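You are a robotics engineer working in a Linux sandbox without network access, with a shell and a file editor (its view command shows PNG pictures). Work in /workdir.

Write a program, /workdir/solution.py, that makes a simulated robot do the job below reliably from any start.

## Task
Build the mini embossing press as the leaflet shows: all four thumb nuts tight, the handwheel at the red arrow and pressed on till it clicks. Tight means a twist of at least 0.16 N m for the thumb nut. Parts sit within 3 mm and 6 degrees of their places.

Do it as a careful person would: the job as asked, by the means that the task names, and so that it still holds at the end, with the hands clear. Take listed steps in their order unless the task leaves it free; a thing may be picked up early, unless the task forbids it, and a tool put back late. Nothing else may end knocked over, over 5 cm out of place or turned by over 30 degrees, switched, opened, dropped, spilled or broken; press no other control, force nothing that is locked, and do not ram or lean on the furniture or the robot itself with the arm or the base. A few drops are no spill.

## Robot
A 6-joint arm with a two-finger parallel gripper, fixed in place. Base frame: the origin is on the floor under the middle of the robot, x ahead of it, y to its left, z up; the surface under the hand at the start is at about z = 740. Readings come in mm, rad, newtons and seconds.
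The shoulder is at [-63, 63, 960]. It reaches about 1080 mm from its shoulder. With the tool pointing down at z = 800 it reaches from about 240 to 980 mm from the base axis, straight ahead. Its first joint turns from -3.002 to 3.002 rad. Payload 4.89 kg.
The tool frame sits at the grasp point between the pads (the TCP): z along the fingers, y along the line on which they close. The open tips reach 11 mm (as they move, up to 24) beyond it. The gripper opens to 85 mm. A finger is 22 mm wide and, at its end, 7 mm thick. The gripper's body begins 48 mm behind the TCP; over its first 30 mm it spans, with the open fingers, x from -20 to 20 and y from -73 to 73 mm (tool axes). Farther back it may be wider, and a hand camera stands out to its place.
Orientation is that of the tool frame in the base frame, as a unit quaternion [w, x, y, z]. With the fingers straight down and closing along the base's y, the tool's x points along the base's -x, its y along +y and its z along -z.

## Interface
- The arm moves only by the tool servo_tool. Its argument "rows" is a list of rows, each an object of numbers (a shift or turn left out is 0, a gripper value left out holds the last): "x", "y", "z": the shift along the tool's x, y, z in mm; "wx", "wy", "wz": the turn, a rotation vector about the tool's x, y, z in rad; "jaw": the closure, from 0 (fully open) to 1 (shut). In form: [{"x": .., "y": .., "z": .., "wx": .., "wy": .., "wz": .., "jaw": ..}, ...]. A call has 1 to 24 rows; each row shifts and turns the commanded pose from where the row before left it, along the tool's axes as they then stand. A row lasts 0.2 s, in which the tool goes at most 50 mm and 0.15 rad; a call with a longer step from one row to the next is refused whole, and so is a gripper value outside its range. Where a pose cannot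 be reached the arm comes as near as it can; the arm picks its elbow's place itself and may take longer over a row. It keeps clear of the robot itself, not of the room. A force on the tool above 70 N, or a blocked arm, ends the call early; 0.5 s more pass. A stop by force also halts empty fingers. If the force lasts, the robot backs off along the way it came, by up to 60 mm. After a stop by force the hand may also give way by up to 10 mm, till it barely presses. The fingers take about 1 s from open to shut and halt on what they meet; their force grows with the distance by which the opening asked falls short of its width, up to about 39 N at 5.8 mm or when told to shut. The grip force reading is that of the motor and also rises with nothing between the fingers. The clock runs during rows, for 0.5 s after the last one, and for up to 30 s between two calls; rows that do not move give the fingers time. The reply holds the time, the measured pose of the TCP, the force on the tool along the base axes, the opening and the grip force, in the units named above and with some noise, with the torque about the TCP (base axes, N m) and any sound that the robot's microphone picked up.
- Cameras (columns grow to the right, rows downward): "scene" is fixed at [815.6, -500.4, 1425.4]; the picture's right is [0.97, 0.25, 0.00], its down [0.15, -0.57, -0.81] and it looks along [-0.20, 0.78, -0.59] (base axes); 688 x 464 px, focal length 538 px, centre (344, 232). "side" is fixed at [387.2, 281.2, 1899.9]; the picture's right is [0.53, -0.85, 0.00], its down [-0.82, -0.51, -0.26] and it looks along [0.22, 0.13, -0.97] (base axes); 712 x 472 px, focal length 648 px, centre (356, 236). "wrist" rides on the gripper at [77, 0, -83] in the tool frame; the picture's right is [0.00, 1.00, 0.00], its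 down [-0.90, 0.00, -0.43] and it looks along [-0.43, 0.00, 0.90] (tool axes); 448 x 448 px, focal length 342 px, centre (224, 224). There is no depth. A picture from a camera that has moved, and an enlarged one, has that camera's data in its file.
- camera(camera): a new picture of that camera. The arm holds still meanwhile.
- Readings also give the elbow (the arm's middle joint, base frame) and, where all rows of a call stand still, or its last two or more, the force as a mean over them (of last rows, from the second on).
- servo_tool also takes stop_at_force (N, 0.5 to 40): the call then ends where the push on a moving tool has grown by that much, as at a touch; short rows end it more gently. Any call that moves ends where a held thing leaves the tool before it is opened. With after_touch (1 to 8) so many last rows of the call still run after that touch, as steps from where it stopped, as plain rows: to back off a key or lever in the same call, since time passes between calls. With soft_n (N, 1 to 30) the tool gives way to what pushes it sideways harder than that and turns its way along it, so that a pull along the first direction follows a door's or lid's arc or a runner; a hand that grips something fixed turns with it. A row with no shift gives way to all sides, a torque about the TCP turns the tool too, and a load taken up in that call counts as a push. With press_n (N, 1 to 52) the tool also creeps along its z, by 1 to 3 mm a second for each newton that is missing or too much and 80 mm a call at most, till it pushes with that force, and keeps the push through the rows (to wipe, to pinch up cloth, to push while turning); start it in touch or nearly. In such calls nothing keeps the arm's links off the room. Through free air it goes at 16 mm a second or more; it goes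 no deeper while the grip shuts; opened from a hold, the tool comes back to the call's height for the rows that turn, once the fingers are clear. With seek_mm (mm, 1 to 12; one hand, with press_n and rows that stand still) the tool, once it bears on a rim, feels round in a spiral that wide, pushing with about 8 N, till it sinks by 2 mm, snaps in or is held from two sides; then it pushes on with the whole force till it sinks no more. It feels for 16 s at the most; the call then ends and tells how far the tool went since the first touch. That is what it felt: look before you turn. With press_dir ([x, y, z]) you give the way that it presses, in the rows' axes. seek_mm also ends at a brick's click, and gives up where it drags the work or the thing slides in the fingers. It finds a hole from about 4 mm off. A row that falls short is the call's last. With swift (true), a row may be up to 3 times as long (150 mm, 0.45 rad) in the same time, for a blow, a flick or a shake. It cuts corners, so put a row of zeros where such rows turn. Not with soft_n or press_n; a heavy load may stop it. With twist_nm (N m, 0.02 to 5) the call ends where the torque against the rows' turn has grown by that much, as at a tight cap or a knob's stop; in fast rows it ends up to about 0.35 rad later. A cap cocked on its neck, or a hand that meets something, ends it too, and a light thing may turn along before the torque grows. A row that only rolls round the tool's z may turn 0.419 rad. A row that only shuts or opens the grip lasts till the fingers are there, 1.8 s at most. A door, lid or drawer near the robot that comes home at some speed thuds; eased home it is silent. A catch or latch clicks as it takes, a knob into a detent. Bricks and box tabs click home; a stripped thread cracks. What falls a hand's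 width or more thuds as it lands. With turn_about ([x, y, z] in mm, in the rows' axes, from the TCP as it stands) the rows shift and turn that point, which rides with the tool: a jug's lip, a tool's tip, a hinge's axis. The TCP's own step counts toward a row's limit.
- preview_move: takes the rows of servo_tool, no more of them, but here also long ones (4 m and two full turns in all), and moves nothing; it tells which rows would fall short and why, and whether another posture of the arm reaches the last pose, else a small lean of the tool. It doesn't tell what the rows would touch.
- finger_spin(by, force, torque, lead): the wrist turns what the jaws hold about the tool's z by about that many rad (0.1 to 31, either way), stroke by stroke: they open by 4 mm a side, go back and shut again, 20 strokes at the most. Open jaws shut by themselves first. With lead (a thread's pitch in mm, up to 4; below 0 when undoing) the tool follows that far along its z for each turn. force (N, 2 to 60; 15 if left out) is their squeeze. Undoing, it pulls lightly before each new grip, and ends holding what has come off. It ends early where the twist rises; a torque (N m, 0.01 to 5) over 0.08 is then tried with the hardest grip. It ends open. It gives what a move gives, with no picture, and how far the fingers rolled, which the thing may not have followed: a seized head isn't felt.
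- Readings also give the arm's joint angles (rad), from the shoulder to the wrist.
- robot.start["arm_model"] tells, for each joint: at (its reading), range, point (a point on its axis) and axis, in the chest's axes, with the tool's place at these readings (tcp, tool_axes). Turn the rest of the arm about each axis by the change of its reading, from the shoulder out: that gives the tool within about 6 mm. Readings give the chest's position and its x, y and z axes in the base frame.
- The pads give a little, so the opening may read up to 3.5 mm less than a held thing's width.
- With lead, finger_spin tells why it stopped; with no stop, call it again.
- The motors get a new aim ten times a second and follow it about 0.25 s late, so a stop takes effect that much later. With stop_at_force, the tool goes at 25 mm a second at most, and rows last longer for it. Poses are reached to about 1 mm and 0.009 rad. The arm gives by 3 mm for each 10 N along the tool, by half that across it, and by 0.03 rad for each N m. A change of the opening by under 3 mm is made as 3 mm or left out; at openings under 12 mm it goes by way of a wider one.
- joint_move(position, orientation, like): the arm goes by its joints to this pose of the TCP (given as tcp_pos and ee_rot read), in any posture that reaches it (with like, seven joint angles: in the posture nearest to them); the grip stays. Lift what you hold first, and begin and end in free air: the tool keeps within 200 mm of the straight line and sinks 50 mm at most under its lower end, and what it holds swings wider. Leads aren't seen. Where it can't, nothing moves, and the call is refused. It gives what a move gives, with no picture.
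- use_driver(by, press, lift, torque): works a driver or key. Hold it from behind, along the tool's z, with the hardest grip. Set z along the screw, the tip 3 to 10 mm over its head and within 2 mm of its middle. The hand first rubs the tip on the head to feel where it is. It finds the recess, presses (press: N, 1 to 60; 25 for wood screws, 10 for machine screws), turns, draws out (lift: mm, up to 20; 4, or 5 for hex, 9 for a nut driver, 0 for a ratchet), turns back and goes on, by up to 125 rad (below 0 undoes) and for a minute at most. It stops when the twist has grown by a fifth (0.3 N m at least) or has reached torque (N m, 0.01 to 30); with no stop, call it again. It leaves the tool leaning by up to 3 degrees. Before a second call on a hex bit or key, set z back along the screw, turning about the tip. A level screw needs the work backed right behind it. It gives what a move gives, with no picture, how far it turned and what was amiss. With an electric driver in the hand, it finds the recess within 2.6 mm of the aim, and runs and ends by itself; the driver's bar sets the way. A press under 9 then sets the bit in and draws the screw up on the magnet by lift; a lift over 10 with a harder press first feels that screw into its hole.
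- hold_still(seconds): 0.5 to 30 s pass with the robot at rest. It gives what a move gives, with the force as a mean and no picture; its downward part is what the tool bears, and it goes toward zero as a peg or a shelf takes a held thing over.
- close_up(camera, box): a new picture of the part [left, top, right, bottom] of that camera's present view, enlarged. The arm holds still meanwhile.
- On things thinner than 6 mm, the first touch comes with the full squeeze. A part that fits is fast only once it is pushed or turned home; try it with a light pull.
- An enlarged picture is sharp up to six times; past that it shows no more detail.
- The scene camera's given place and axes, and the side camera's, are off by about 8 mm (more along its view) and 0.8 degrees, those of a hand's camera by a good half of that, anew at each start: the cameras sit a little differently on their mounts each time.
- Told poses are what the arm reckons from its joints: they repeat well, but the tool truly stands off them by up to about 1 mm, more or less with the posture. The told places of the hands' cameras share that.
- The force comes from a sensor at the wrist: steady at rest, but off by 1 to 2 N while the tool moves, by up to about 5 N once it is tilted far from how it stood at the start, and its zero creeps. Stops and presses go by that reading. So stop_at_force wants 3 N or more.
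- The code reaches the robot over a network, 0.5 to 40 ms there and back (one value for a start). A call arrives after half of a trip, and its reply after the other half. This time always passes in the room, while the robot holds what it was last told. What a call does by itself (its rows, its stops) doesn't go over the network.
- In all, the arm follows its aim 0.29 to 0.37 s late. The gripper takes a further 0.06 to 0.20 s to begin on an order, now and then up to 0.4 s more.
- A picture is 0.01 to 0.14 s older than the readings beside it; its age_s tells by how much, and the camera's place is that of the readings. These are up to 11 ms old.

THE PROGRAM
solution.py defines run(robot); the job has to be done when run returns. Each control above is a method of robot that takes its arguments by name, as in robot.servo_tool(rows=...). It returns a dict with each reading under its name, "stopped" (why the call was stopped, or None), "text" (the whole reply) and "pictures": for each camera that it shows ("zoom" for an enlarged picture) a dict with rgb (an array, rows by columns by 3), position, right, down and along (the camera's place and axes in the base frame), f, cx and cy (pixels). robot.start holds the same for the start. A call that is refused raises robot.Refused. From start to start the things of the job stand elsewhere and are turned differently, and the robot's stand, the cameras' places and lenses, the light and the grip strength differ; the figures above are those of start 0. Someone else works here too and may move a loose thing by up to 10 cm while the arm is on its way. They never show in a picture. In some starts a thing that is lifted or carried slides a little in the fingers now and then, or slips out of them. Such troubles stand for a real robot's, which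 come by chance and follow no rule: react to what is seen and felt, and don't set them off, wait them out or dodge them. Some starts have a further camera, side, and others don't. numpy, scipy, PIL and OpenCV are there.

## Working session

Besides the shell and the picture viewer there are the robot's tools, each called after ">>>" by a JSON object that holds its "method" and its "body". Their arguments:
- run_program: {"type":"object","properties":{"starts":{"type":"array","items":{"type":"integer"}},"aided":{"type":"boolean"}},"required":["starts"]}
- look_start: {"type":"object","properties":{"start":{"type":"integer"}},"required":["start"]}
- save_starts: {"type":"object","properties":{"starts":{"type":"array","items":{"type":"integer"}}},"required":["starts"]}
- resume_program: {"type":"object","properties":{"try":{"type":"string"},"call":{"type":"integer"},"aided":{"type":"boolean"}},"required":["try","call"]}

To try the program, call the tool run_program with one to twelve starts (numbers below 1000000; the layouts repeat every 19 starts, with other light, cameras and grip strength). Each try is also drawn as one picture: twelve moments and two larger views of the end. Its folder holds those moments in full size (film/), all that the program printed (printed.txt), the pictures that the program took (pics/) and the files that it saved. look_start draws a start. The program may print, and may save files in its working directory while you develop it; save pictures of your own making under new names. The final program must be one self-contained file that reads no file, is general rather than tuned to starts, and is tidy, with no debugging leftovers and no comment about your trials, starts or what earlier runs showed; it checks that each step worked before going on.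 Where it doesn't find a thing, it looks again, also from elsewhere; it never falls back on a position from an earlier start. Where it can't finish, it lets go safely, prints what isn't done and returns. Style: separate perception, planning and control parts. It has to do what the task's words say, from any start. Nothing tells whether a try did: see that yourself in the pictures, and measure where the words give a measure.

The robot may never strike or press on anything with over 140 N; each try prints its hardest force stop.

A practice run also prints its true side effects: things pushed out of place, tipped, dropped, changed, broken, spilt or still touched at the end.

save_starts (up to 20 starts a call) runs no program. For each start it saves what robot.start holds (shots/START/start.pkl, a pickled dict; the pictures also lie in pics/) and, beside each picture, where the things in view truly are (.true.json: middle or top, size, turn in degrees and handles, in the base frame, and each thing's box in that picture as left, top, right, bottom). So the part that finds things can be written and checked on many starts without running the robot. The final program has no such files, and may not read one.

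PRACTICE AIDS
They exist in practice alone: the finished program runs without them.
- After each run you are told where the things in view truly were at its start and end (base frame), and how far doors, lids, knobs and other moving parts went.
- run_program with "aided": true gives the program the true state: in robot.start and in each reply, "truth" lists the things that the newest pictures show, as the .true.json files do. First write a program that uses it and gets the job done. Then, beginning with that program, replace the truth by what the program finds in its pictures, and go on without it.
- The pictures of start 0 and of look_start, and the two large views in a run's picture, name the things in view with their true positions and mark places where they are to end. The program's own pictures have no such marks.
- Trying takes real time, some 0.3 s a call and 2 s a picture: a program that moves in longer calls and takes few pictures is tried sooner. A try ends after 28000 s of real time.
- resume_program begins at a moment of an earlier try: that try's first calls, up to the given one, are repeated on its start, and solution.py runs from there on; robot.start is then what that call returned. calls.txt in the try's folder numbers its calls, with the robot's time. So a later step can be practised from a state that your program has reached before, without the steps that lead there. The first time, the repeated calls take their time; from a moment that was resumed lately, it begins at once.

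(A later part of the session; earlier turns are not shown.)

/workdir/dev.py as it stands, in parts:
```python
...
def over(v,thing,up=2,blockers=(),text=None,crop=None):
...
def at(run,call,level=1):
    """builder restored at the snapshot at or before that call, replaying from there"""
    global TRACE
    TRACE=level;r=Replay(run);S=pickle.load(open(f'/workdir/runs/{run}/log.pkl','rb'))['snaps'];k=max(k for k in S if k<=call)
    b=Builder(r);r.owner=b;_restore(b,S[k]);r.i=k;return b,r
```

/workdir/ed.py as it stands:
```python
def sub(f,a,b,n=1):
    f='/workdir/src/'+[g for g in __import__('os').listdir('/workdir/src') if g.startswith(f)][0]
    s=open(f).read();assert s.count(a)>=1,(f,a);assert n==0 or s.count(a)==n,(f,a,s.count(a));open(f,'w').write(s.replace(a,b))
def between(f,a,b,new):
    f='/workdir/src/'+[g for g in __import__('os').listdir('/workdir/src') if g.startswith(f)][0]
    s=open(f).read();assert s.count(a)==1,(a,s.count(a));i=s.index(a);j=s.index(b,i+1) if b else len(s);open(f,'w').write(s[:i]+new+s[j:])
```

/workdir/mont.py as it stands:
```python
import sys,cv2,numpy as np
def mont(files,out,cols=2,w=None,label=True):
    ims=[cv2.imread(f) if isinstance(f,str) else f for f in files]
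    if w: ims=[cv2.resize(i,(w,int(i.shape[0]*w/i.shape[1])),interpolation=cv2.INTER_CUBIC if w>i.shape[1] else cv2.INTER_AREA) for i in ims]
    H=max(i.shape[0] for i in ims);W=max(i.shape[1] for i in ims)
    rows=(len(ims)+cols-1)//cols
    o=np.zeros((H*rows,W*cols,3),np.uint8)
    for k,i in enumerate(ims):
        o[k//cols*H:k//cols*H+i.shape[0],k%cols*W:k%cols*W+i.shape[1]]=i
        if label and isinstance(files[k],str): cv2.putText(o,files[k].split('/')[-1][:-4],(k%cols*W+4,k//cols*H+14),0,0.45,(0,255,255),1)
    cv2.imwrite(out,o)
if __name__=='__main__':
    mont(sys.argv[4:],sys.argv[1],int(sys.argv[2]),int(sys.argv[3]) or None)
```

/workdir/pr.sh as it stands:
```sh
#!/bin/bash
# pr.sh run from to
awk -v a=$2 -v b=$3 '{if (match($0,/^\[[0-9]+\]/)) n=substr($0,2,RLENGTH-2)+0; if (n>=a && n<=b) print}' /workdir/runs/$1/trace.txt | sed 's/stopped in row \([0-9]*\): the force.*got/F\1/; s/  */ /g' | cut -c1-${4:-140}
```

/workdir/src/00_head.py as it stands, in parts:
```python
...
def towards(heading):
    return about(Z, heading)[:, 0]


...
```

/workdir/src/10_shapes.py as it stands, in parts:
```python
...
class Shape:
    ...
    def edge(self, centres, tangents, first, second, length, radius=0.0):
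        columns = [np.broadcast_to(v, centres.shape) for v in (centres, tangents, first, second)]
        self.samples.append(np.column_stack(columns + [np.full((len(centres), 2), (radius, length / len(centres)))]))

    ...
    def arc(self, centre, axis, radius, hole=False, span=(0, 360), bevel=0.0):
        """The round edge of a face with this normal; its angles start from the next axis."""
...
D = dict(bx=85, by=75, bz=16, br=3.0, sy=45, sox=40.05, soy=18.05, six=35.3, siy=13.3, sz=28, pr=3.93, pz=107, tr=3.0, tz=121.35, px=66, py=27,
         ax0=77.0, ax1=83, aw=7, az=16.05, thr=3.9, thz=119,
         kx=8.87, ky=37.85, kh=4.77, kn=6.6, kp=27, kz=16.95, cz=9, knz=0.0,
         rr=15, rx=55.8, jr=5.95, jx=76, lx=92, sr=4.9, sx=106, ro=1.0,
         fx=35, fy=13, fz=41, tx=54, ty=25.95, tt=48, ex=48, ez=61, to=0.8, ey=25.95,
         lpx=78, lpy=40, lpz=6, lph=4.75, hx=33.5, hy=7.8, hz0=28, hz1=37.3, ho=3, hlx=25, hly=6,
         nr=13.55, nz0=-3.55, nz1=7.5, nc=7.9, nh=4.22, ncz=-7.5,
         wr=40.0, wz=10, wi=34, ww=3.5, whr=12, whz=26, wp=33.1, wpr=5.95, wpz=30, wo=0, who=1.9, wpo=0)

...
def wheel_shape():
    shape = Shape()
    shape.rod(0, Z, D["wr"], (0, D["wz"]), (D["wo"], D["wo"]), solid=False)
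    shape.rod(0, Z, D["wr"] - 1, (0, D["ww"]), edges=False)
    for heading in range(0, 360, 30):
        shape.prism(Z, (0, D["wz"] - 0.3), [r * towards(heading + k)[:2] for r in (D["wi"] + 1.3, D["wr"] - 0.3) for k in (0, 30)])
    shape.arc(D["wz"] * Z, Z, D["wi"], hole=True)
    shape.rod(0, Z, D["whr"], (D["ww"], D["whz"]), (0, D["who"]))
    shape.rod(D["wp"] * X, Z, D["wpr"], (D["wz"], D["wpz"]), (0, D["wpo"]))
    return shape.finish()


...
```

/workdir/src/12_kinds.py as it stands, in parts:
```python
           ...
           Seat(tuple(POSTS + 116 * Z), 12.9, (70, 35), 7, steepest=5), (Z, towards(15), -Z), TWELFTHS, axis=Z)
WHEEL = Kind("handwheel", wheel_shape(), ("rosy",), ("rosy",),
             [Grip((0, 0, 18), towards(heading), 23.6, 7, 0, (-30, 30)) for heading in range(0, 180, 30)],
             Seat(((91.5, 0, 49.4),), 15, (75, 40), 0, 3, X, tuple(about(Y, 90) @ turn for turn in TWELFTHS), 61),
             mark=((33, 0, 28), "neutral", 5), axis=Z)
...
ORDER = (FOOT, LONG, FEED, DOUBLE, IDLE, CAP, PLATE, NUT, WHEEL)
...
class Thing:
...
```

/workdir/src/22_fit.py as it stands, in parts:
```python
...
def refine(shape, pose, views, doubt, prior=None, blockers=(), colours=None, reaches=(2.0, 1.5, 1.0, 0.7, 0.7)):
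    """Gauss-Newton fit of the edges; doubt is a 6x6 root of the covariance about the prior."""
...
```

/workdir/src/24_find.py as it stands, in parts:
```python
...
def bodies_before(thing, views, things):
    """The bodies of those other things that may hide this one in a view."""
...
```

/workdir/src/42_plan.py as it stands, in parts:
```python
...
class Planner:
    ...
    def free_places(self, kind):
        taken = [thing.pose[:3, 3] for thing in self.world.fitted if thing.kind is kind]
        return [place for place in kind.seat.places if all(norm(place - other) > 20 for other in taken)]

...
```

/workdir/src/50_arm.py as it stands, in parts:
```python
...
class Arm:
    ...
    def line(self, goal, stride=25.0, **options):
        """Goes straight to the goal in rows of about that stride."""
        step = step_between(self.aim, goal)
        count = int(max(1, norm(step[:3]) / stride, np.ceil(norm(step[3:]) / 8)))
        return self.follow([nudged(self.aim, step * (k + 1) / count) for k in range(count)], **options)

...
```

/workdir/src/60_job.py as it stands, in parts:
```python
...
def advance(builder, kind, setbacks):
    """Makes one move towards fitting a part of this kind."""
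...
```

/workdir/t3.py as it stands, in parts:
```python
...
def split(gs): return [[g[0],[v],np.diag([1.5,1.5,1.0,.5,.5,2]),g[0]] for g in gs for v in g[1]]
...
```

```bash
cd /workdir; ./pr.sh 024_start23 50 2000 125 | grep -v "SNAP\|width\|recheck" 
```

```text
[53] moving the base by [-12. 0. 0. 0. 0. 0.]
[64] stop: F8 [484.8 424.6 776.9] [-3.9 -3.1 -2.5] 63.2
[76] moving the base by [-12. 0. 0. 0. 0. 0.]
[86] stop: F10 [472.3 424.6 775.8] [-2.4 -2.3 0.1] 63.2
[98] foot bearing [413. 588. 764.] [-0. 0. 1.] tilt 0 w 17.75 36 cost 1.7 fit [-66. 0. 33.]
[107] hold [ 0.51 -0.18 0.15 0.12 0.12 -0.01] 0.89
[110] hold [ 0.04 0.05 0.01 -0.28 -0.28 0.02] 0.9
[110] base [-0.07 0.06 0.08 0.01 -0.02 0.01] 0.85
[113] hold [-0.03 0.02 0.01 -0.07 0.09 -0.01] 0.91
[113] base [ 0.01 -0.22 -0.03 0. -0. 0.01] 0.85
[116] slide short 0.3 force [-0.8 -1.3 5.5] off [ 0.6 -0.5 0.3 -0.2 0.2 -0. ]
[120] sits [ 0.6 -0.6 0.5 0.1 0.2 -0.1] 0.9
[126] foot bearing [260. 436. 764.] [0. 0. 1.] tilt 0 w 17.75 36 cost 1.7 fit [66. 0. 33.]
[135] hold [-0.05 -0.12 0.29 0.02 0.18 0.13] 0.88
[138] hold [-0.14 -0.02 0.15 0.11 0.07 -0. ] 0.94
[138] base [ 0.02 0.42 -0.16 -0.01 0.01 0. ] 0.84
[141] hold [ 0.05 -0.02 -0.05 0.04 -0.01 -0.01] 0.94
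[141] base [ 0.12 0.13 0.16 -0. 0.01 -0. ] 0.84
[144] slide short 0.1 force [-0.8 -0.8 3.8] off [-0.3 -0.4 0.1 -0.1 0.2 0.1]
[148] sits [-0.6 -0.6 0. -0.1 -0.1 0.1] 0.86
[148] == foot bearing done at 248.7
[154] long drive roller [571. 71. 762.] [-0. 0. 1.] tilt 12 w 30 48 cost 1.2 fit [ 0. 0. 49.]
[163] hold [ 0.38 0. 0.29 0. -0.34 0.61] 0.9
[167] hold [ 0.23 -0.08 -0.26 -0. 0.15 -0.06] 0.82
[167] base [0.09 0.22 0.02 0.03 0.01 0.02] 0.84
[170] hold [ 0.33 -0.08 -0.66 -0. 0.51 -0.13] 0.87
[170] base [-0.03 -0.23 0.09 0.01 0.03 0. ] 0.85
[172] slide short 0.7 force [ 0.1 -0. 2.4] off [-0.2 -0.4 0.7 0.3 0.1 -0. ]
[176] sits [ 0.1 -0.4 0.5 0. 0.1 0. ] 1.13
[176] == long drive roller done at 295.4
[182] feed table [665. 328. 778.] [-0. 0. 1.] tilt 0 w 51.9 70 cost 1.8 fit [ 0. 45. 16.]
[192] hold [ 0.16 -0.13 0.14 0.04 -0.19 0.08] 0.93
[195] hold [-0.06 -0.03 0.01 -0.04 -0.06 0.02] 0.9
[195] base [-0.31 -0.03 -0.02 0.02 0.01 -0.02] 0.82
[198] hold [ 0.09 -0.11 -0.07 0.13 0.1 -0.07] 0.87
[198] base [ 0.21 -0.15 0.09 0.01 0.02 0.02] 0.79
[199] slide short 0.7 force [-0.1 0.1 -0.1] off [ 0.4 -0.2 6.7 -0.3 0.3 -0.2]
[203] sits [ 0.6 -0.3 -0.1 -0.1 -0.3 0. ] 0.88
[209] feed table [964. 316. 770.] [0. 0. 1.] tilt 15 w 6 24 cost 7.3 fit [ 0. -45. 16.]
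[218] hold [-0.29 -0.36 0.15 0.33 0.18 -0.07] 0.9
[221] hold [ 0.1 -0.31 -0.11 0.21 0.01 0.07] 0.89
[221] base [ 0.1 0.17 -0.25 0. 0.03 0.01] 0.8
[224] hold [ 0.59 -0.35 -0.52 0.21 0.31 0.15] 0.87
[224] base [ 0.04 -0.14 0.07 0.02 0. -0.03] 0.77
[225] stop: F15 [467.1 342.5 847.6] [ 0.8 -1.6 0.9] 5.9
[225] slide short 4.8 force [ 0.8 -1.6 0.9] off [ 0. -0.4 10.8 -0.2 -0.1 -0.3]
[226] stop: stopped in row 2: it sank and bears again, or is held from two sides; the commanded pose is now the measured one 
[226] slide short -2.1 force [ 2. -3.4 3.7] off [ 0. -0. 3.9 0. 0. 0. ]
[230] sits [ 0.2 -0.3 0.4 0. 0.3 0.8] 0.86
[230] == feed table done at 392.9
[235] double bearing [469. 673. 756.] [0. 0. 1.] tilt 0 w 17.75 36 cost 1.1 fit [-66. 0. 67.]
[244] hold [ 0. -0.1 0.05 0.08 -0.06 0.04] 0.93
[247] hold [-0.02 -0.02 0.01 -0.11 0.31 0.05] 0.89
[247] base [-0.26 -0.13 -0.15 0.01 0.01 0.04] 0.74
[250] hold [ 0.03 -0.01 -0.02 0.03 -0.03 0.01] 0.91
[250] base [ 0.1 -0.02 0.05 0. 0.01 -0. ] 0.74
[251] stop: F21 [425.8 469.6 892.3] [0.1 0.2 1.5] 18.1
[251] slide short 58.4 force [0.1 0.2 1.5] off [-0.2 0.6 58.4 0. -0.3 0.3]
[253] slide short -0.1 force [1.4 1.3 9.4] off [-0.1 -0.1 -0.1 0. 0. 0. ]
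[257] sits [-0. -0.3 0.1 0.2 -0.1 0.1] 0.83
[262] double bearing [246. 555. 764.] [0. 0. 1.] tilt 0 w 17.75 36 cost 1.1 fit [66. 0. 67.]
[271] hold [-0.56 -0.04 -0.69 -0.9 0.13 0.18] 0.87
[274] hold [-0.08 0.03 0.09 0.07 0.03 -0.09] 0.92
[274] base [ 0.01 0.66 -0.07 -0.01 0.01 0.04] 0.76
[277] hold [ 0.08 -0.01 -0.07 0.05 0.05 -0. ] 0.92
[277] base [ 0.24 -0.16 -0.06 -0.01 0.01 -0.01] 0.75
[278] stop: F21 [521.1 377.6 891.8] [-0.3 -0.3 1.8] 18.1
[278] slide short 58.7 force [-0.3 -0.3 1.8] off [ 0.7 0.6 58.7 -0.1 0. 0. ]
[279] stop: stopped in row 2: it sank and bears again, or is held from two sides; the commanded pose is now the measured one 
[280] slide short 0.0 force [-0.9 -0.8 5.5] off [0.1 0.1 0. 0. 0. 0. ]
[284] sits [-0. 0.1 0.1 0.1 0.1 -0.1] 0.81
[284] == double bearing done at 504.7
[289] short idle roller [602. 121. 762.] [0. 0. 1.] tilt 12 w 30 42 cost 1.6 fit [ 0. 0. 83.]
[298] hold [-0.24 -0.24 1.04 -0. 0.36 -0.23] 0.91
[302] hold [ 1.6 0.15 -0.93 0. -0.08 0.17] 0.9
[302] base [ 0.12 -0.02 -0.08 -0. -0.01 -0.04] 0.83
[305] hold [ 0.19 -0. -0.31 -0. 0.22 -0.06] 0.99
[305] base [ 0.04 0.1 -0.09 0.02 0. 0.01] 0.81
[307] stop: F5 [475.3 421.9 842.2] [-0.7 1.4 3.6] 29.7
[307] slide short 1.1 force [-0.7 1.4 3.6] off [ 0.4 -0.4 1.1 0.3 0.1 -0.1]
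[311] sits [ 0.4 -0.1 1.1 0. 0.3 -0.1] 1.17
[311] == short idle roller done at 549.3
[316] bearing cap [304. 643. 755.] [-0.25 -0.01 0.97] tilt 15 w 75.7 85 cost 4.1 fit [66. 0. 93.]
[326] hold [-1.05 -0.04 0.59 0.24 -0.79 0.23] 0.94
[330] hold [-0.19 -0.01 0.18 0.05 0.78 0.11] 0.87
[330] base [-0.09 0.16 -0.01 0.03 0.02 -0.02] 0.79
[333] hold [ 0.01 -0.04 -0.02 0.09 -0.06 0.06] 0.87
[333] base [ 0.19 -0.09 -0.01 0.01 -0. 0. ] 0.78
[334] stop: F22 [520.4 377.9 868.3] [ 0.4 -0.6 -0.1] 75.9
[334] slide short 23.2 force [ 0.4 -0.6 -0.1] off [ 0. -0.1 23.2 0.3 0.2 -0.1]
[335] stop: stopped in row 2: it sank and bears again, or is held from two sides; the commanded pose is now the measured one 
[336] slide short -0.6 force [-1.2 -0.1 4.8] off [ 0. -0. -0.6 0. 0. 0. ]
[340] sits [ 0.1 0.3 -0.1 0.4 -0.7 -1.1] 0.82
[344] bearing cap [158. 483. 755.] [ 0.08 -0.17 0.98] tilt 11 w 75.7 85 cost 3.6 fit [-66. 0. 93.]
[353] hold [-0.12 -0.08 -0.67 -0.56 0.14 0.32] 0.8
[355] hold [-0.14 -0.02 0.13 -0.09 0.6 -0.21] 0.88
[355] base [-0.25 -0.15 -0.03 -0. 0.01 -0.02] 0.77
[358] hold [-0. -0. 0. -0.01 0.05 -0.01] 0.87
[358] base [ 0.04 0.17 0.11 -0.02 -0.01 0.04] 0.76
[359] stop: F22 [426.2 469.4 865. ] [0.3 0. 1.4] 75.9
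[359] slide short 23.6 force [0.3 0. 1.4] off [ 0.1 -0.1 23.6 -0.4 0. -0.1]
[360] stop: stopped in row 2: it sank and bears again, or is held from two sides; the commanded pose is now the measured one 
[361] slide short -0.4 force [-1. -0.6 5.4] off [-0. 0. -0.4 0. 0. 0. ]
[365] sits [-0.2 -0.1 -0.1 0.1 -0.4 0.2] 0.86
[365] == bearing cap done at 666.7
[369] handle plate [627. 201. 776.] [0. 0. 1.] tilt 0 w 15.6 34 cost 0.9 fit [ 0. 0. 102.]
[379] hold [ 0.22 -0.16 0.47 -0.02 -0.03 0.03] 0.93
[383] hold [-0.08 -0.05 0.11 0.26 -0.1 0.04] 0.87
[383] base [-0.19 0.04 -0.07 -0. -0. -0.11] 0.91
[386] hold [ 0.04 0.02 -0.03 -0.1 0.06 -0.03] 0.88
[386] base [ 0.23 0.08 -0.03 0. 0.01 0.02] 0.93
[388] slide short -0.2 force [-0.4 -0.3 5.5] off [ 0.3 0.2 -0.2 -0. 0. -0.1]
[392] sits [ 0.2 0.3 -0.3 0.1 -0.3 -0.2] 0.94
[392] == handle plate done at 716.3
[397] thumb nut [236. 659. 755.] [ 0.02 -0.01 1. ] tilt 1 w 26.2 44 cost 0.9 fit [ 66. 27. 116.]
[406] hold [-0.11 -0.1 -0.08 -0.17 0.64 -0. ] 0.98
[408] hold [-0.08 0. 0.15 -0.01 0.19 -0. ] 0.98
[408] base [-0.06 0.14 0.23 0.02 -0. -0.05] 0.77
[411] hold [-0.02 -0. 0.04 0.03 0.09 -0. ] 0.98
[411] base [-0.02 -0.11 0.11 0.03 -0.02 0.04] 0.76
[412] stop: F24 [540.2 396.5 885. ] [ 0.2 0.2 -0.1] 25.1
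[412] slide short 0.4 force [ 0.2 0.2 -0.1] off [ 0.9 0.1 7.4 0.2 0.2 -0.1]
[415] spin 14.992 882.3
[416] spin 14.992 880.8
[417] stop: the twist at the wrist rose to the torque asked for [540.3 396.5 880.4] [ 0.2 -0. 0.5] 38.1
[417] spin 7.348 880.4
[421] sits [-0. 0.3 -0.3 0.1 0.1 -0. ] 0.84
[426] thumb nut [191. 613. 755.] [0.01 0.01 1. ] tilt 1 w 26.2 44 cost 0.9 fit [-66. -27. 116.]
[436] hold [-0.45 -0.1 -0.02 0.03 -0.57 0. ] 0.95
[439] hold [-0.16 -0.01 0.18 0.08 0.05 0. ] 0.97
[439] base [ 0.36 -0.15 -0.38 0. -0.01 -0.04] 0.75
[442] hold [ 0.04 0.01 -0.03 -0.04 0.04 -0. ] 0.96
[442] base [-0.13 0.03 0.1 -0.01 -0.02 0.02] 0.7
[443] stop: F24 [406.9 448.9 885.1] [0.6 0. 0.8] 25.1
[443] slide short 0.9 force [0.6 0. 0.8] off [-0.5 -0.7 7.9 -0. 0.3 -0.1]
[446] spin 14.992 883.2
[447] spin 14.992 880.3
[448] stop: the twist at the wrist rose to the torque asked for [407.7 449.5 879.3] [0.4 0.7 0.5] 38.1
[448] spin 7.505 879.3
[452] sits [ 0.1 -0.2 0. 0.2 -0. 0. ] 0.85
[457] thumb nut [299. 724. 755.] [-0. 0.01 1. ] tilt 1 w 26.2 44 cost 0.9 fit [-66. 27. 116.]
[466] hold [ 0.22 -0.12 0.01 -0.29 0.5 0. ] 0.96
[468] hold [-0.02 0.01 -0.01 -0.07 -0.07 0. ] 0.96
[468] base [-0.32 -0.26 0.3 -0. 0. -0.07] 0.83
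[471] hold [ 0.01 -0. -0.02 -0.03 -0.03 0. ] 0.97
[471] base [-0.02 -0.09 0.16 0.01 -0.01 -0.04] 0.82
[472] stop: F24 [444.9 488.1 885. ] [0.7 0.6 1.1] 24.8
[472] slide short 0.5 force [0.7 0.6 1.1] off [-0.1 -0.1 7.5 -0. -0.2 0.1]
[475] spin 14.992 881.9
[476] spin 14.992 879.3
[477] stop: the twist at the wrist rose to the torque asked for [445.5 488. 878.1] [0.4 0.7 0.4] 38.1
[477] spin 6.894 878.1
[481] sits [ 0.3 -0.1 -0.3 0.3 -0. 0. ] 0.8
[486] thumb nut [127. 527. 754.] [ 0.01 -0.01 1. ] tilt 1 w 26.2 44 cost 0.9 fit [ 66. -27. 116.]
[496] hold [ 0.48 -0.12 0.14 0.17 0.24 -0. ] 0.93
[499] hold [ 0.02 -0.03 0.02 0.15 0.02 -0. ] 0.92
[499] base [0.15 0.03 0.02 0.02 0.01 0.05] 0.72
[502] hold [ 0.04 -0.01 -0.06 0.09 0.06 -0. ] 0.91
[502] base [-0.01 -0.02 0.02 0.01 0.02 0. ] 0.72
[503] stop: F24 [502.3 358. 885.3] [0.2 0.6 0.8] 24.8
[503] slide short 0.8 force [0.2 0.6 0.8] off [-0.2 -0.2 7.8 -0.3 0. -0. ]
[506] spin 14.992 883.9
[507] spin 14.992 882.9
[508] stop: the twist at the wrist rose to the torque asked for [502.2 357.8 882.2] [0.2 0.8 0.2] 38.1
[508] spin 7.069 882.2
[512] sits [ 0.1 -0. -0.2 0.1 0.2 0. ] 0.86
[512] == thumb nut done at 1567.0
[517] handwheel [734. 100. 763.] [0. 0. 1.] tilt 30 w 23.6 42 cost 20.3 fit [92. 0. 49.]
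[527] hold [-0.03 -0.01 -1.03 -0.51 0.9 0.3 ] 0.49
[527] hold [ 0.05 -0.02 -1.13 -0.54 1. 0.31] 0.49
[527] hold [-0.39 0.02 -0.66 -0.5 -0.49 0.29] 0.51
[530] hold [ 0.08 -0.02 -1.05 -0.29 1.63 0.17] 0.49
[530] hold [ 0.14 -0.01 -1.17 -0.36 1.58 0.21] 0.49
[530] hold [ 0.12 -0.08 -1.13 -0.36 1.74 0.21] 0.49
[530] base [ 0.49 0.34 0.28 -0. 0.01 0.09] 0.76
[533] hold [ 0.15 0. -0.99 -0.27 1.77 0.16] 0.47
[533] hold [ 0.29 -0.02 -1.15 -0.3 1.92 0.18] 0.47
[533] hold [ 0.31 -0.08 -1.1 -0.31 2.11 0.18] 0.47
[533] base [ 0.1 -0.02 0.13 -0.02 0.03 0.01] 0.78
[534] stop: F24 [571.9 327.3 797.7] [ 0.4 0.1 -0.1] 24.0
[534] slide short 12.7 force [ 0.4 0.1 -0.1] off [ 9. -9. 0. -0.2 0. 0.2]
[535] heard: snap
[535] stop: stopped in row 2: it sank and bears again, or is held from two sides; the commanded pose is now the measured one 
[536] slide short -1.5 force [ 2.4 -2.1 -1.9] off [-1.1 1. 0. -0.1 -0.1 0. ]
[540] sits [ 0.1 -0. 0.4 0. 0.8 -0. ] 0.66
[540] == handwheel done at 1619.5
The press is built.
```

View /workdir/runs/024_start23/film.png

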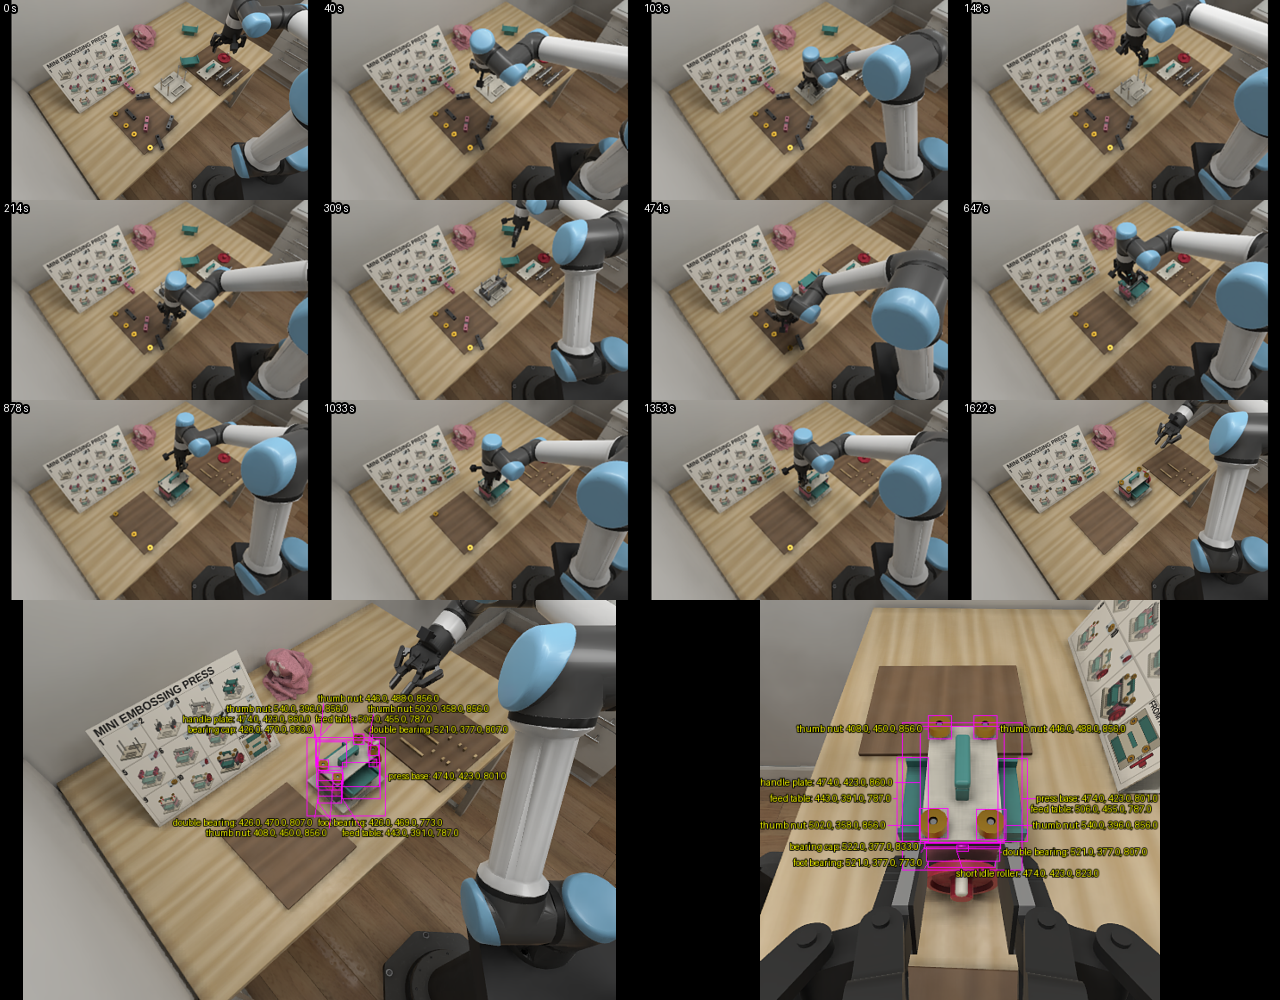

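```bash
cd /workdir; ./pr.sh 024_start22 50 2000 135 | grep -v "SNAP\|width\|recheck\|base \[\|hold .* 0\.[89][0-9]*$\|F[0-9]" | head -90
```

```text
[50] calibrated 12 [ 0.24 0.17 10.47 0.17 -0.17 0.42] [571.5 443.3 739.7] 26.6
[50] found 16 missing []
[54] moving the base by [ 0. 0. 0. -0. -0. -70.]
[76] foot bearing [505. 595. 756.] [0. 0. 1.] tilt 0 w 17.75 36 cost 1.7 fit [-66. 0. 33.]
[84] stop: stopped in row 5: the held thing left the tool; the commanded pose is now the measured one [505.8 593.5 833.5] [-0.2 0. -0.4
Setback: the part slipped out of the fingers.
[91] sought; missing []
[95] foot bearing [397. 487. 764.] [-0. -0. 1.] tilt 0 w 17.75 36 cost 1.7 fit [-66. 0. 33.]
[110] slide short 92.4 force [ 0. 0.7 -0.1] off [ 0.1 -0.3 92.4 0.1 -0.3 -0.2]
[112] slide short -0.2 force [-1.7 -0.6 4.4] off [-0. 0.3 -0.2 -0.3 0. -0. ]
[116] sits [ 0.3 0.5 -0.1 0.5 0.2 -0.2] 0.88
[122] foot bearing [507. 611. 756.] [-0. 0.01 1. ] tilt 0 w 17.75 30 cost 2.0 fit [66. 0. 33.]
[138] slide short 91.9 force [ 0.3 0.7 -0.1] off [ 0.1 0.2 91.9 -0.2 0.3 0.3]
[140] slide short -0.2 force [-0.8 -0.3 4.7] off [-0.4 0.1 -0.2 0.2 -0.3 -0. ]
[144] sits [-0.6 -0.7 -0. 0.2 0. -0.2] 0.89
[144] == foot bearing done at 243.9
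[150] long drive roller [621. 41. 762.] [-0. -0. 1.] tilt 12 w 30 48 cost 1.2 fit [ 0. 0. 49.]
[159] hold [ 1.18 0.46 0.83 0. -0.51 0.37] 0.71
[168] slide short -0.1 force [-0.4 0.1 1.9] off [-0.1 0.2 -0.1 -0.2 0.3 0.1]
[172] sits [ 0.3 -0.1 0.5 -0. 0.8 0.2] 1.1
[172] == long drive roller done at 288.1
[178] feed table [736. 266. 779.] [-0. 0. 1.] tilt 0 w 51.9 70 cost 1.8 fit [ 0. 45. 16.]
[186] stop: stopped in row 5: the held thing left the tool; the commanded pose is now the measured one [736.3 266.1 859. ] [-0.1 0.6 -0
Setback: the part slipped out of the fingers.
[193] sought; missing []
[197] feed table [735. 265. 778.] [ 0. -0. 1.] tilt 0 w 51.9 70 cost 1.8 fit [ 0. 45. 16.]
[214] slide short 0.8 force [ 0.2 0. -0.8] off [-0.2 -0.6 6.8 0.3 -0.1 -0.3]
[218] sits [ 0.5 -0.4 0.2 -0. -0.2 -0.3] 0.83
[224] feed table [1001. 309. 771.] [0. 0.01 1. ] tilt 14 w 6 24 cost 7.3 fit [ 0. -45. 16.]
[240] slide short 2.9 force [ 1. -1.6 0. ] off [ 0. -1.3 8.9 0.2 0.2 0.1]
[241] stop: stopped in row 2: it sank and bears again, or is held from two sides; the commanded pose is now the measured one [568.5 358
[241] slide short -4.1 force [ 1.9 -3. 2.4] off [-0. -0. 1.9 0. 0. 0. ]
[245] sits [ 0.7 -0.7 0.5 0.3 -0.2 -0.3] 0.86
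[245] == feed table done at 411.2
[250] double bearing [413. 671. 762.] [-0.01 0.12 0.99] tilt 7 w 17.75 36 cost 1.2 fit [66. 0. 67.]
[267] slide short -0.6 force [-0.3 -0.5 0.9] off [-0.1 0.1 -0.6 -0. 0.1 -0.1]
[271] sits [-0.5 0.5 -0.2 -0.5 -0.3 -0.1] 0.78
[276] double bearing [242. 371. 748.] [ 1. 0. -0.01] tilt 30 w 75.7 85 cost 20.5 put [424. 332. 757.]
[298] double bearing [424. 334. 756.] [0. 0. 1.] tilt 0 w 17.75 36 cost 1.2 fit [-66. 0. 67.]
[314] slide short 58.6 force [0.3 0.1 1.1] off [-0.3 -0. 58.6 0.1 -0.1 -0. ]
[315] stop: stopped in row 2: it sank and bears again, or is held from two sides; the commanded pose is now the measured one [523.9 489
[316] slide short -0.2 force [-0.4 -0.6 4.4] off [ 0. 0. -0.2 0. 0. 0. ]
[320] sits [ 0.5 0.6 -0.1 -0. 0.1 0.1] 0.79
[320] == double bearing done at 535.1
[325] short idle roller [650. 93. 763.] [0. 0. 1.] tilt 12 w 30 42 cost 1.7 fit [ 0. 0. 83.]
[334] hold [ 0.72 -0.03 0.56 0. 0.1 -0.13] 0.75
[338] hold [ 0.23 0.25 1.05 -0. -1.53 0.33] 0.63
[347] slide short 0.8 force [ 0.6 -1.1 3. ] off [ 0. -0.4 0.8 0.2 0.5 -0.2]
[351] sits [ 0.4 -0.4 1.1 0. 0.4 -0.2] 1.21
[351] == short idle roller done at 581.2
[356] bearing cap [324. 485. 756.] [-0. -0.01 1. ] tilt 1 w 75.7 85 cost 3.3 fit [66. 0. 93.]
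[373] hold [ 0.09 0.07 1.39 0.02 -0.04 -0.11] 0.79
[375] slide short -1.0 force [0.1 0.4 3.3] off [ 1. -0. -1. 0. -0.1 0.2]
[379] sits [ 0.1 0.3 -0.4 0.1 -0.3 0.2] 0.8
[383] bearing cap [324. 638. 757.] [0.15 0.02 0.99] tilt 8 w 75.7 85 cost 3.5 fit [-66. 0. 93.]
[392] hold [ 0.21 0.09 1.04 0.11 -0.49 0.08] 0.79
[399] slide short -0.9 force [0.2 0.1 4.5] off [ 0.2 0. -0.9 0.1 0. -0.3]
[403] sits [-0.5 0.2 -0.2 0.3 -0.5 -0.2] 0.83
[403] == bearing cap done at 667.7
[407] handle plate [673. 173. 776.] [0. 0. 1.] tilt 0 w 15.6 34 cost 0.9 fit [ 0. 0. 102.]
[419] heard: thud
[419] stop: stopped in row 7: the held thing left the tool; the commanded pose is now the measured one [656.5 257.6 957.8] [0.7 0.3 0.1
Setback: the part slipped out of the fingers.
[426] sought; missing []
[430] handle plate [655. 240. 772.] [-0.12 -0.13 0.98] tilt 10 w 15.6 34 cost 1.1 fit [ 0. 0. 102.]
[446] slide short 5.7 force [ 1.6 -0.1 0.4] off [ 1. 0.1 5.7 -0.1 -0. -0.4]
[447] stop: stopped in row 2: it sank and bears again, or is held from two sides; the commanded pose is now the measured one [572. 443.
[448] slide short -0.9 force [-0.1 -0.5 4.3] off [-0. 0. -0.9 0.1 -0. 0. ]
[452] sits [ 2.4 -0.1 -0.6 0.2 -0.1 -0.7] 0.91
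[457] sits [ 2.1 -0.1 -0.6 -0.1 0.1 -0.7] 0.84
Setback: the handle plate does not sit as it should.
[489] sought; missing ['handle plate']
Setback: no handle plate is in sight.
[518] sought; missing ['handle plate']
Setback: no handle plate is in sight.
[549] sought; missing ['handle plate']
Setback: no handle plate is in sight.
[582] sought; missing ['handle plate']
Setback: no handle plate is in sight.
[611] sought; missing ['handle plate']
Setback: no handle plate is in sight.
[642] sought; missing ['handle plate']
Setback: no handle plate is in sight.
[675] sought; missing ['handle plate']
Setback: no handle plate is in sight.
[704] sought; missing ['handle plate']
Setback: no handle plate is in sight.
[735] sought; missing ['handle plate']
Setback: no handle plate is in sight.
[768] sought; missing ['handle plate']
```

```bash
cd /workdir; cat > t23.py <<'E'
from dev import *
import dev
def spy(run,call,upto):
    """replays from the snapshot; returns the calls of locate"""
    b,r=at(run,call,0);seen=[];orig=dev.locate
    def loc(thing,views,things,doubt,*a,**k):
        f=orig(thing,views,things,doubt,*a,**k);seen.append((r.i,Thing(thing.kind,f.pose,thing.shape),views,[Thing(t.kind,t.pose,t.shape) for t in things if t is not thing],f,thing.pose));return f
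    dev.locate=loc;r.upto=upto
    kind=next(k for k in ORDER if b.planner.free_places(k))
    try: advance(b,kind,0)
    except (End,Setback) as e: print('over',e,r.i)
    dev.locate=orig
    return b,r,seen
def show(s,up=2,crop=None,k=0):
    i,t,vs,things,f,_=s
    return over(vs[k],t,up,bodies_before(t,vs,things),f'{i} {t.kind.name[:6]} {f.support:.2f}',crop)
if __name__=='__main__':
    b,r,seen=spy('024_start23',513,541)
    S=[s for s in seen if s[1].kind is WHEEL]
    print([(s[0],round(s[4].support,2)) for s in S])
    mont([show(S[k],2,60) for k in (1,2,3,6,9,-1)],'v/a.png',3,560)
E
python t23.py
```

```text
[(517, np.float64(0.68)), (521, np.float64(0.72)), (523, np.float64(0.61)), (527, np.float64(0.49)), (527, np.float64(0.49)), (527, np.float64(0.51)), (530, np.float64(0.49)), (530, np.float64(0.49)), (530, np.float64(0.49)), (533, np.float64(0.47)), (533, np.float64(0.47)), (533, np.float64(0.47)), (540, np.float64(0.66))]
```

View /workdir/v/a.png

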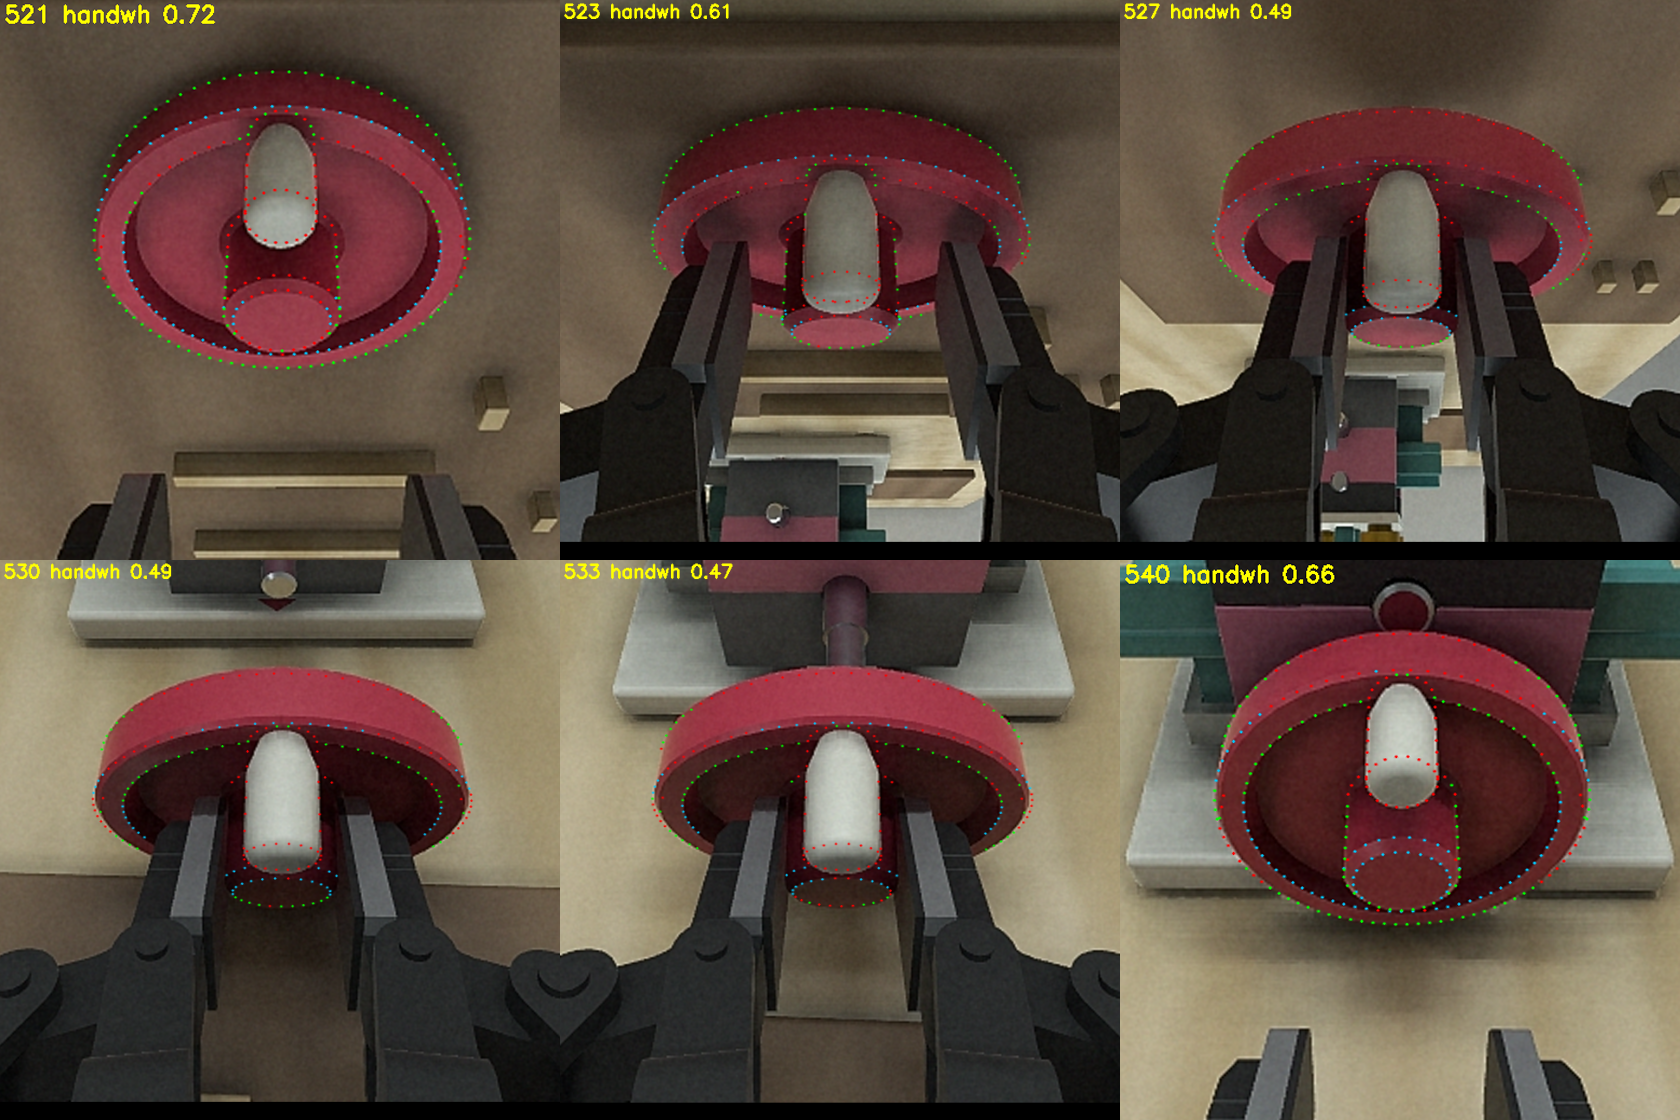

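```bash
cd /workdir; python - <<'E'
from ed import *
sub('10','''    shape.arc(D["wz"] * Z, Z, D["wi"], hole=True)
''','''    shape.arc(D["wz"] * Z, Z, D["wi"], hole=True, bevel=D["wio"])
''')
sub('10','wo=0, who=1.9, wpo=0)','wo=1, who=1.9, wpo=1, wio=0, wp0=13)')
sub('10','(D["wz"], D["wpz"]), (0, D["wpo"]))','(D["wp0"], D["wpz"]), (0, D["wpo"]))\n    shape.samples = [edge for edge in shape.samples if not np.allclose(edge[:, 2], D["wp0"])]')
sub('12','wheel_shape(), ("rosy",), ("rosy",),','wheel_shape(), ("rosy",), ("rosy", "neutral"),')
E
cat > t24.py <<'E'
from t23 import *
b,r,seen=spy('024_start23',513,541)
S=[s for s in seen if s[1].kind is WHEEL];S=[S[k] for k in (0,1,2,3,-2,-1)] if len(S)<9 else [S[k] for k in (0,1,2,3,6,-1)]
poses=[s[1].pose for s in S];bl=[bodies_before(s[1],s[2],s[3]) for s in S]
def score(keep=False):
    sh=wheel_shape();out=[]
    for k,s in enumerate(S):
        f=refine(sh,poses[k],s[2],np.diag([2.,2,2,3,3,3]),blockers=bl[k],colours=WHEEL.colours,reaches=(1,.7,.7));out.append(f.support)
        if keep: poses[k]=f.pose
    if keep: print(np.round(out,2))
    return np.mean(out)
best=score(1)
for step in (.8,.4,.4,.2):
    for k in 'wz wo wi wio whr whz who wp wpr wpz wpo wr'.split():
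        for sg in (1,-1):
            while 1:
                old=D[k];D[k]=max(0,round(old+sg*step,2));s=score()
                if s>best+1e-3: best=s
                else: D[k]=old;break
    best=score(1);print({k:D[k] for k in D if k[0]=='w'})
sh=wheel_shape()
mont([over(s[2][0],Thing(WHEEL,p,sh),2,b_,crop=55) for s,p,b_ in zip(S,poses,bl)][1:],'v/a.png',3,520)
E
python t24.py
```

```text
[0.74 0.75 0.58 0.59 0.6  0.74]
[0.73 0.76 0.61 0.6  0.63 0.74]
{'wr': 40.0, 'wz': 10, 'wi': 34, 'ww': 3.5, 'whr': 12, 'whz': 26.8, 'wp': 32.3, 'wpr': 5.95, 'wpz': 30, 'wo': 1, 'who': 2.7, 'wpo': 0.2, 'wio': 0, 'wp0': 13}
[0.74 0.74 0.61 0.65 0.67 0.73]
{'wr': 40.0, 'wz': 10.4, 'wi': 34, 'ww': 3.5, 'whr': 12.4, 'whz': 26.8, 'wp': 33.1, 'wpr': 5.95, 'wpz': 30, 'wo': 0.6, 'who': 2.7, 'wpo': 0.2, 'wio': 0, 'wp0': 13}
[0.73 0.75 0.65 0.67 0.69 0.74]
{'wr': 40.0, 'wz': 10.4, 'wi': 34, 'ww': 3.5, 'whr': 12.4, 'whz': 26.8, 'wp': 33.1, 'wpr': 5.95, 'wpz': 30, 'wo': 0.2, 'who': 2.3, 'wpo': 0.2, 'wio': 0, 'wp0': 13}
[0.75 0.77 0.67 0.71 0.71 0.77]
{'wr': 39.8, 'wz': 10.8, 'wi': 33.8, 'ww': 3.5, 'whr': 12.4, 'whz': 27.0, 'wp': 33.3, 'wpr': 5.95, 'wpz': 30, 'wo': 0.2, 'who': 2.3, 'wpo': 0.2, 'wio': 0, 'wp0': 13}
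```

View /workdir/v/a.png

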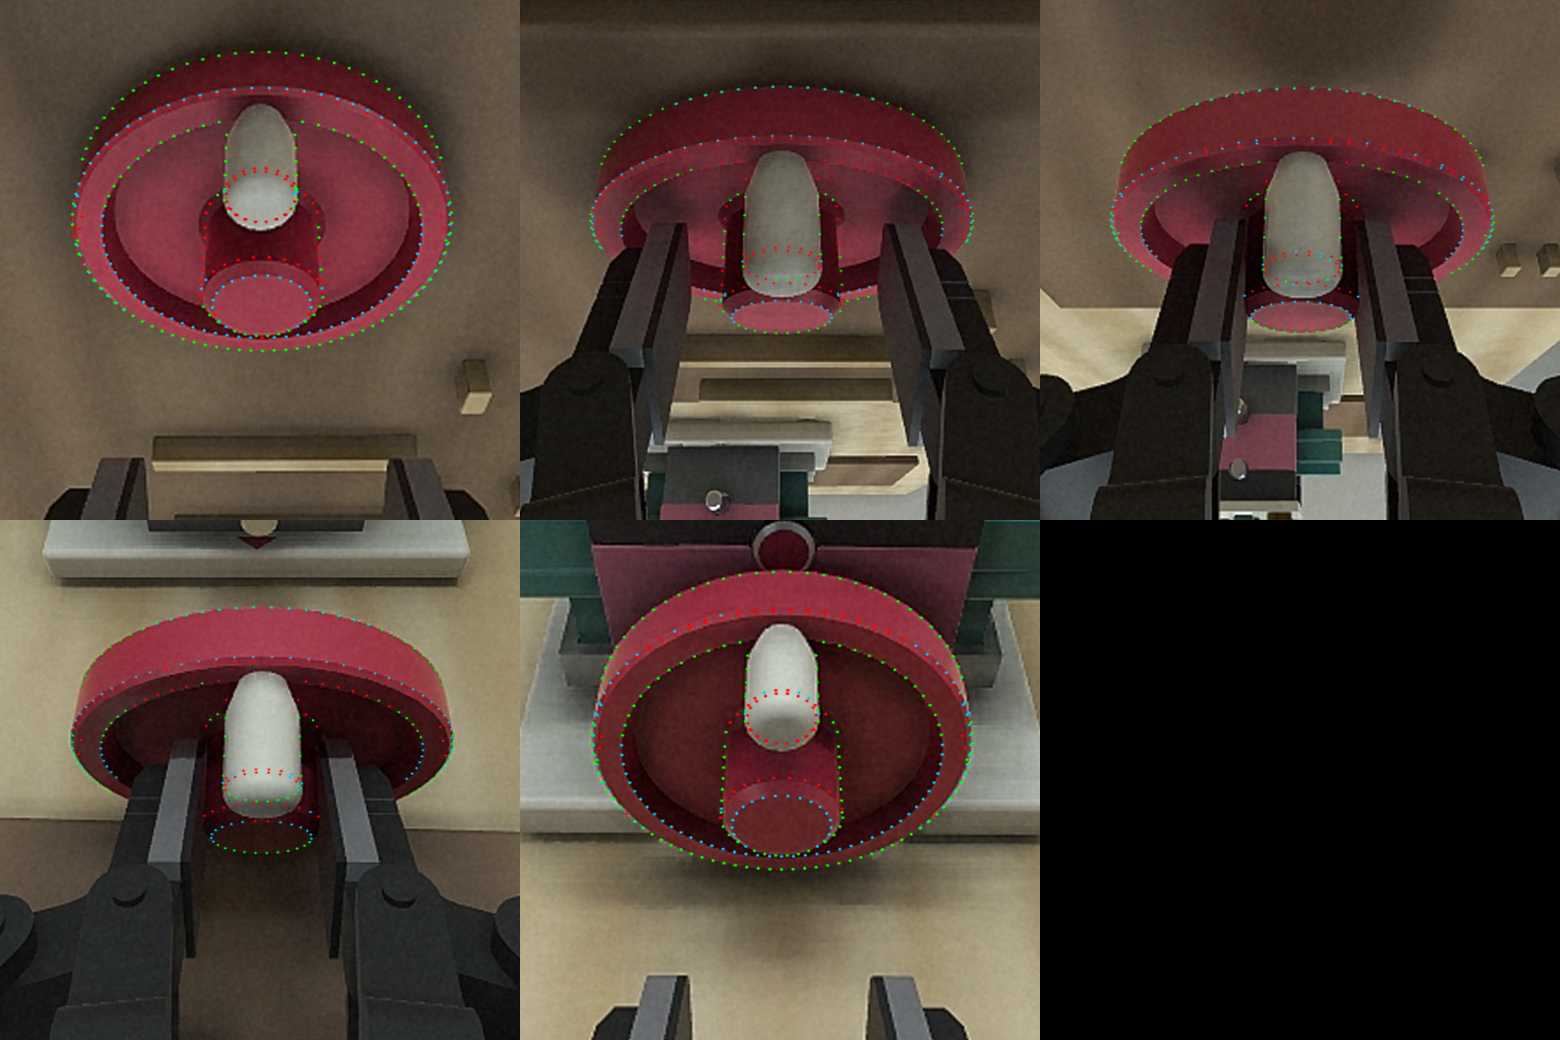

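```bash
cd /workdir; python - <<'E'
from ed import *
sub('10','(D["wo"], D["wo"]), solid=False)','(0, D["wo"]), solid=False)')
sub('10','''(D["wp0"], D["wpz"]), (0, D["wpo"]))
    shape.samples = [edge for edge in shape.samples if not np.allclose(edge[:, 2], D["wp0"])]''','''(D["wz"], D["wpz"]), edges=False)
    for heading in range(0, 360, 90):
        shape.line((D["wp"], 0, 18), (D["wp"], 0, 31), towards(heading), towards(heading + 90), D["wpr"])''')
sub('10','wz=10, wi=34','wz=11, wi=34');sub('10','wpz=30','wpz=33.5')
E
sed -i "s/'wz wo wi wio whr whz who wp wpr wpz wpo wr'/'wz wo wi whr whz who wp wpr wr'/; s/(.8,.4,.4,.2)/(.3,.3,.15,.15)/" t24.py; python t24.py
```

```text
[0.73 0.81 0.73 0.67 0.67 0.77]
[0.74 0.86 0.79 0.73 0.71 0.82]
{'wr': 40.0, 'wz': 11, 'wi': 34, 'ww': 3.5, 'whr': 12, 'whz': 26.9, 'wp': 33.1, 'wpr': 5.95, 'wpz': 33.5, 'wo': 1, 'who': 1.9, 'wpo': 1, 'wio': 0, 'wp0': 13}
[0.74 0.86 0.79 0.73 0.71 0.82]
{'wr': 40.0, 'wz': 11, 'wi': 34, 'ww': 3.5, 'whr': 12, 'whz': 26.9, 'wp': 33.1, 'wpr': 5.95, 'wpz': 33.5, 'wo': 1, 'who': 1.9, 'wpo': 1, 'wio': 0, 'wp0': 13}
[0.74 0.87 0.81 0.74 0.71 0.82]
{'wr': 40.0, 'wz': 11, 'wi': 34, 'ww': 3.5, 'whr': 12, 'whz': 27.05, 'wp': 33.1, 'wpr': 6.1, 'wpz': 33.5, 'wo': 0.85, 'who': 1.9, 'wpo': 1, 'wio': 0, 'wp0': 13}
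[0.74 0.87 0.81 0.74 0.73 0.82]
{'wr': 40.0, 'wz': 11.15, 'wi': 34, 'ww': 3.5, 'whr': 12, 'whz': 27.2, 'wp': 33.1, 'wpr': 6.1, 'wpz': 33.5, 'wo': 0.85, 'who': 1.75, 'wpo': 1, 'wio': 0, 'wp0': 13}
```

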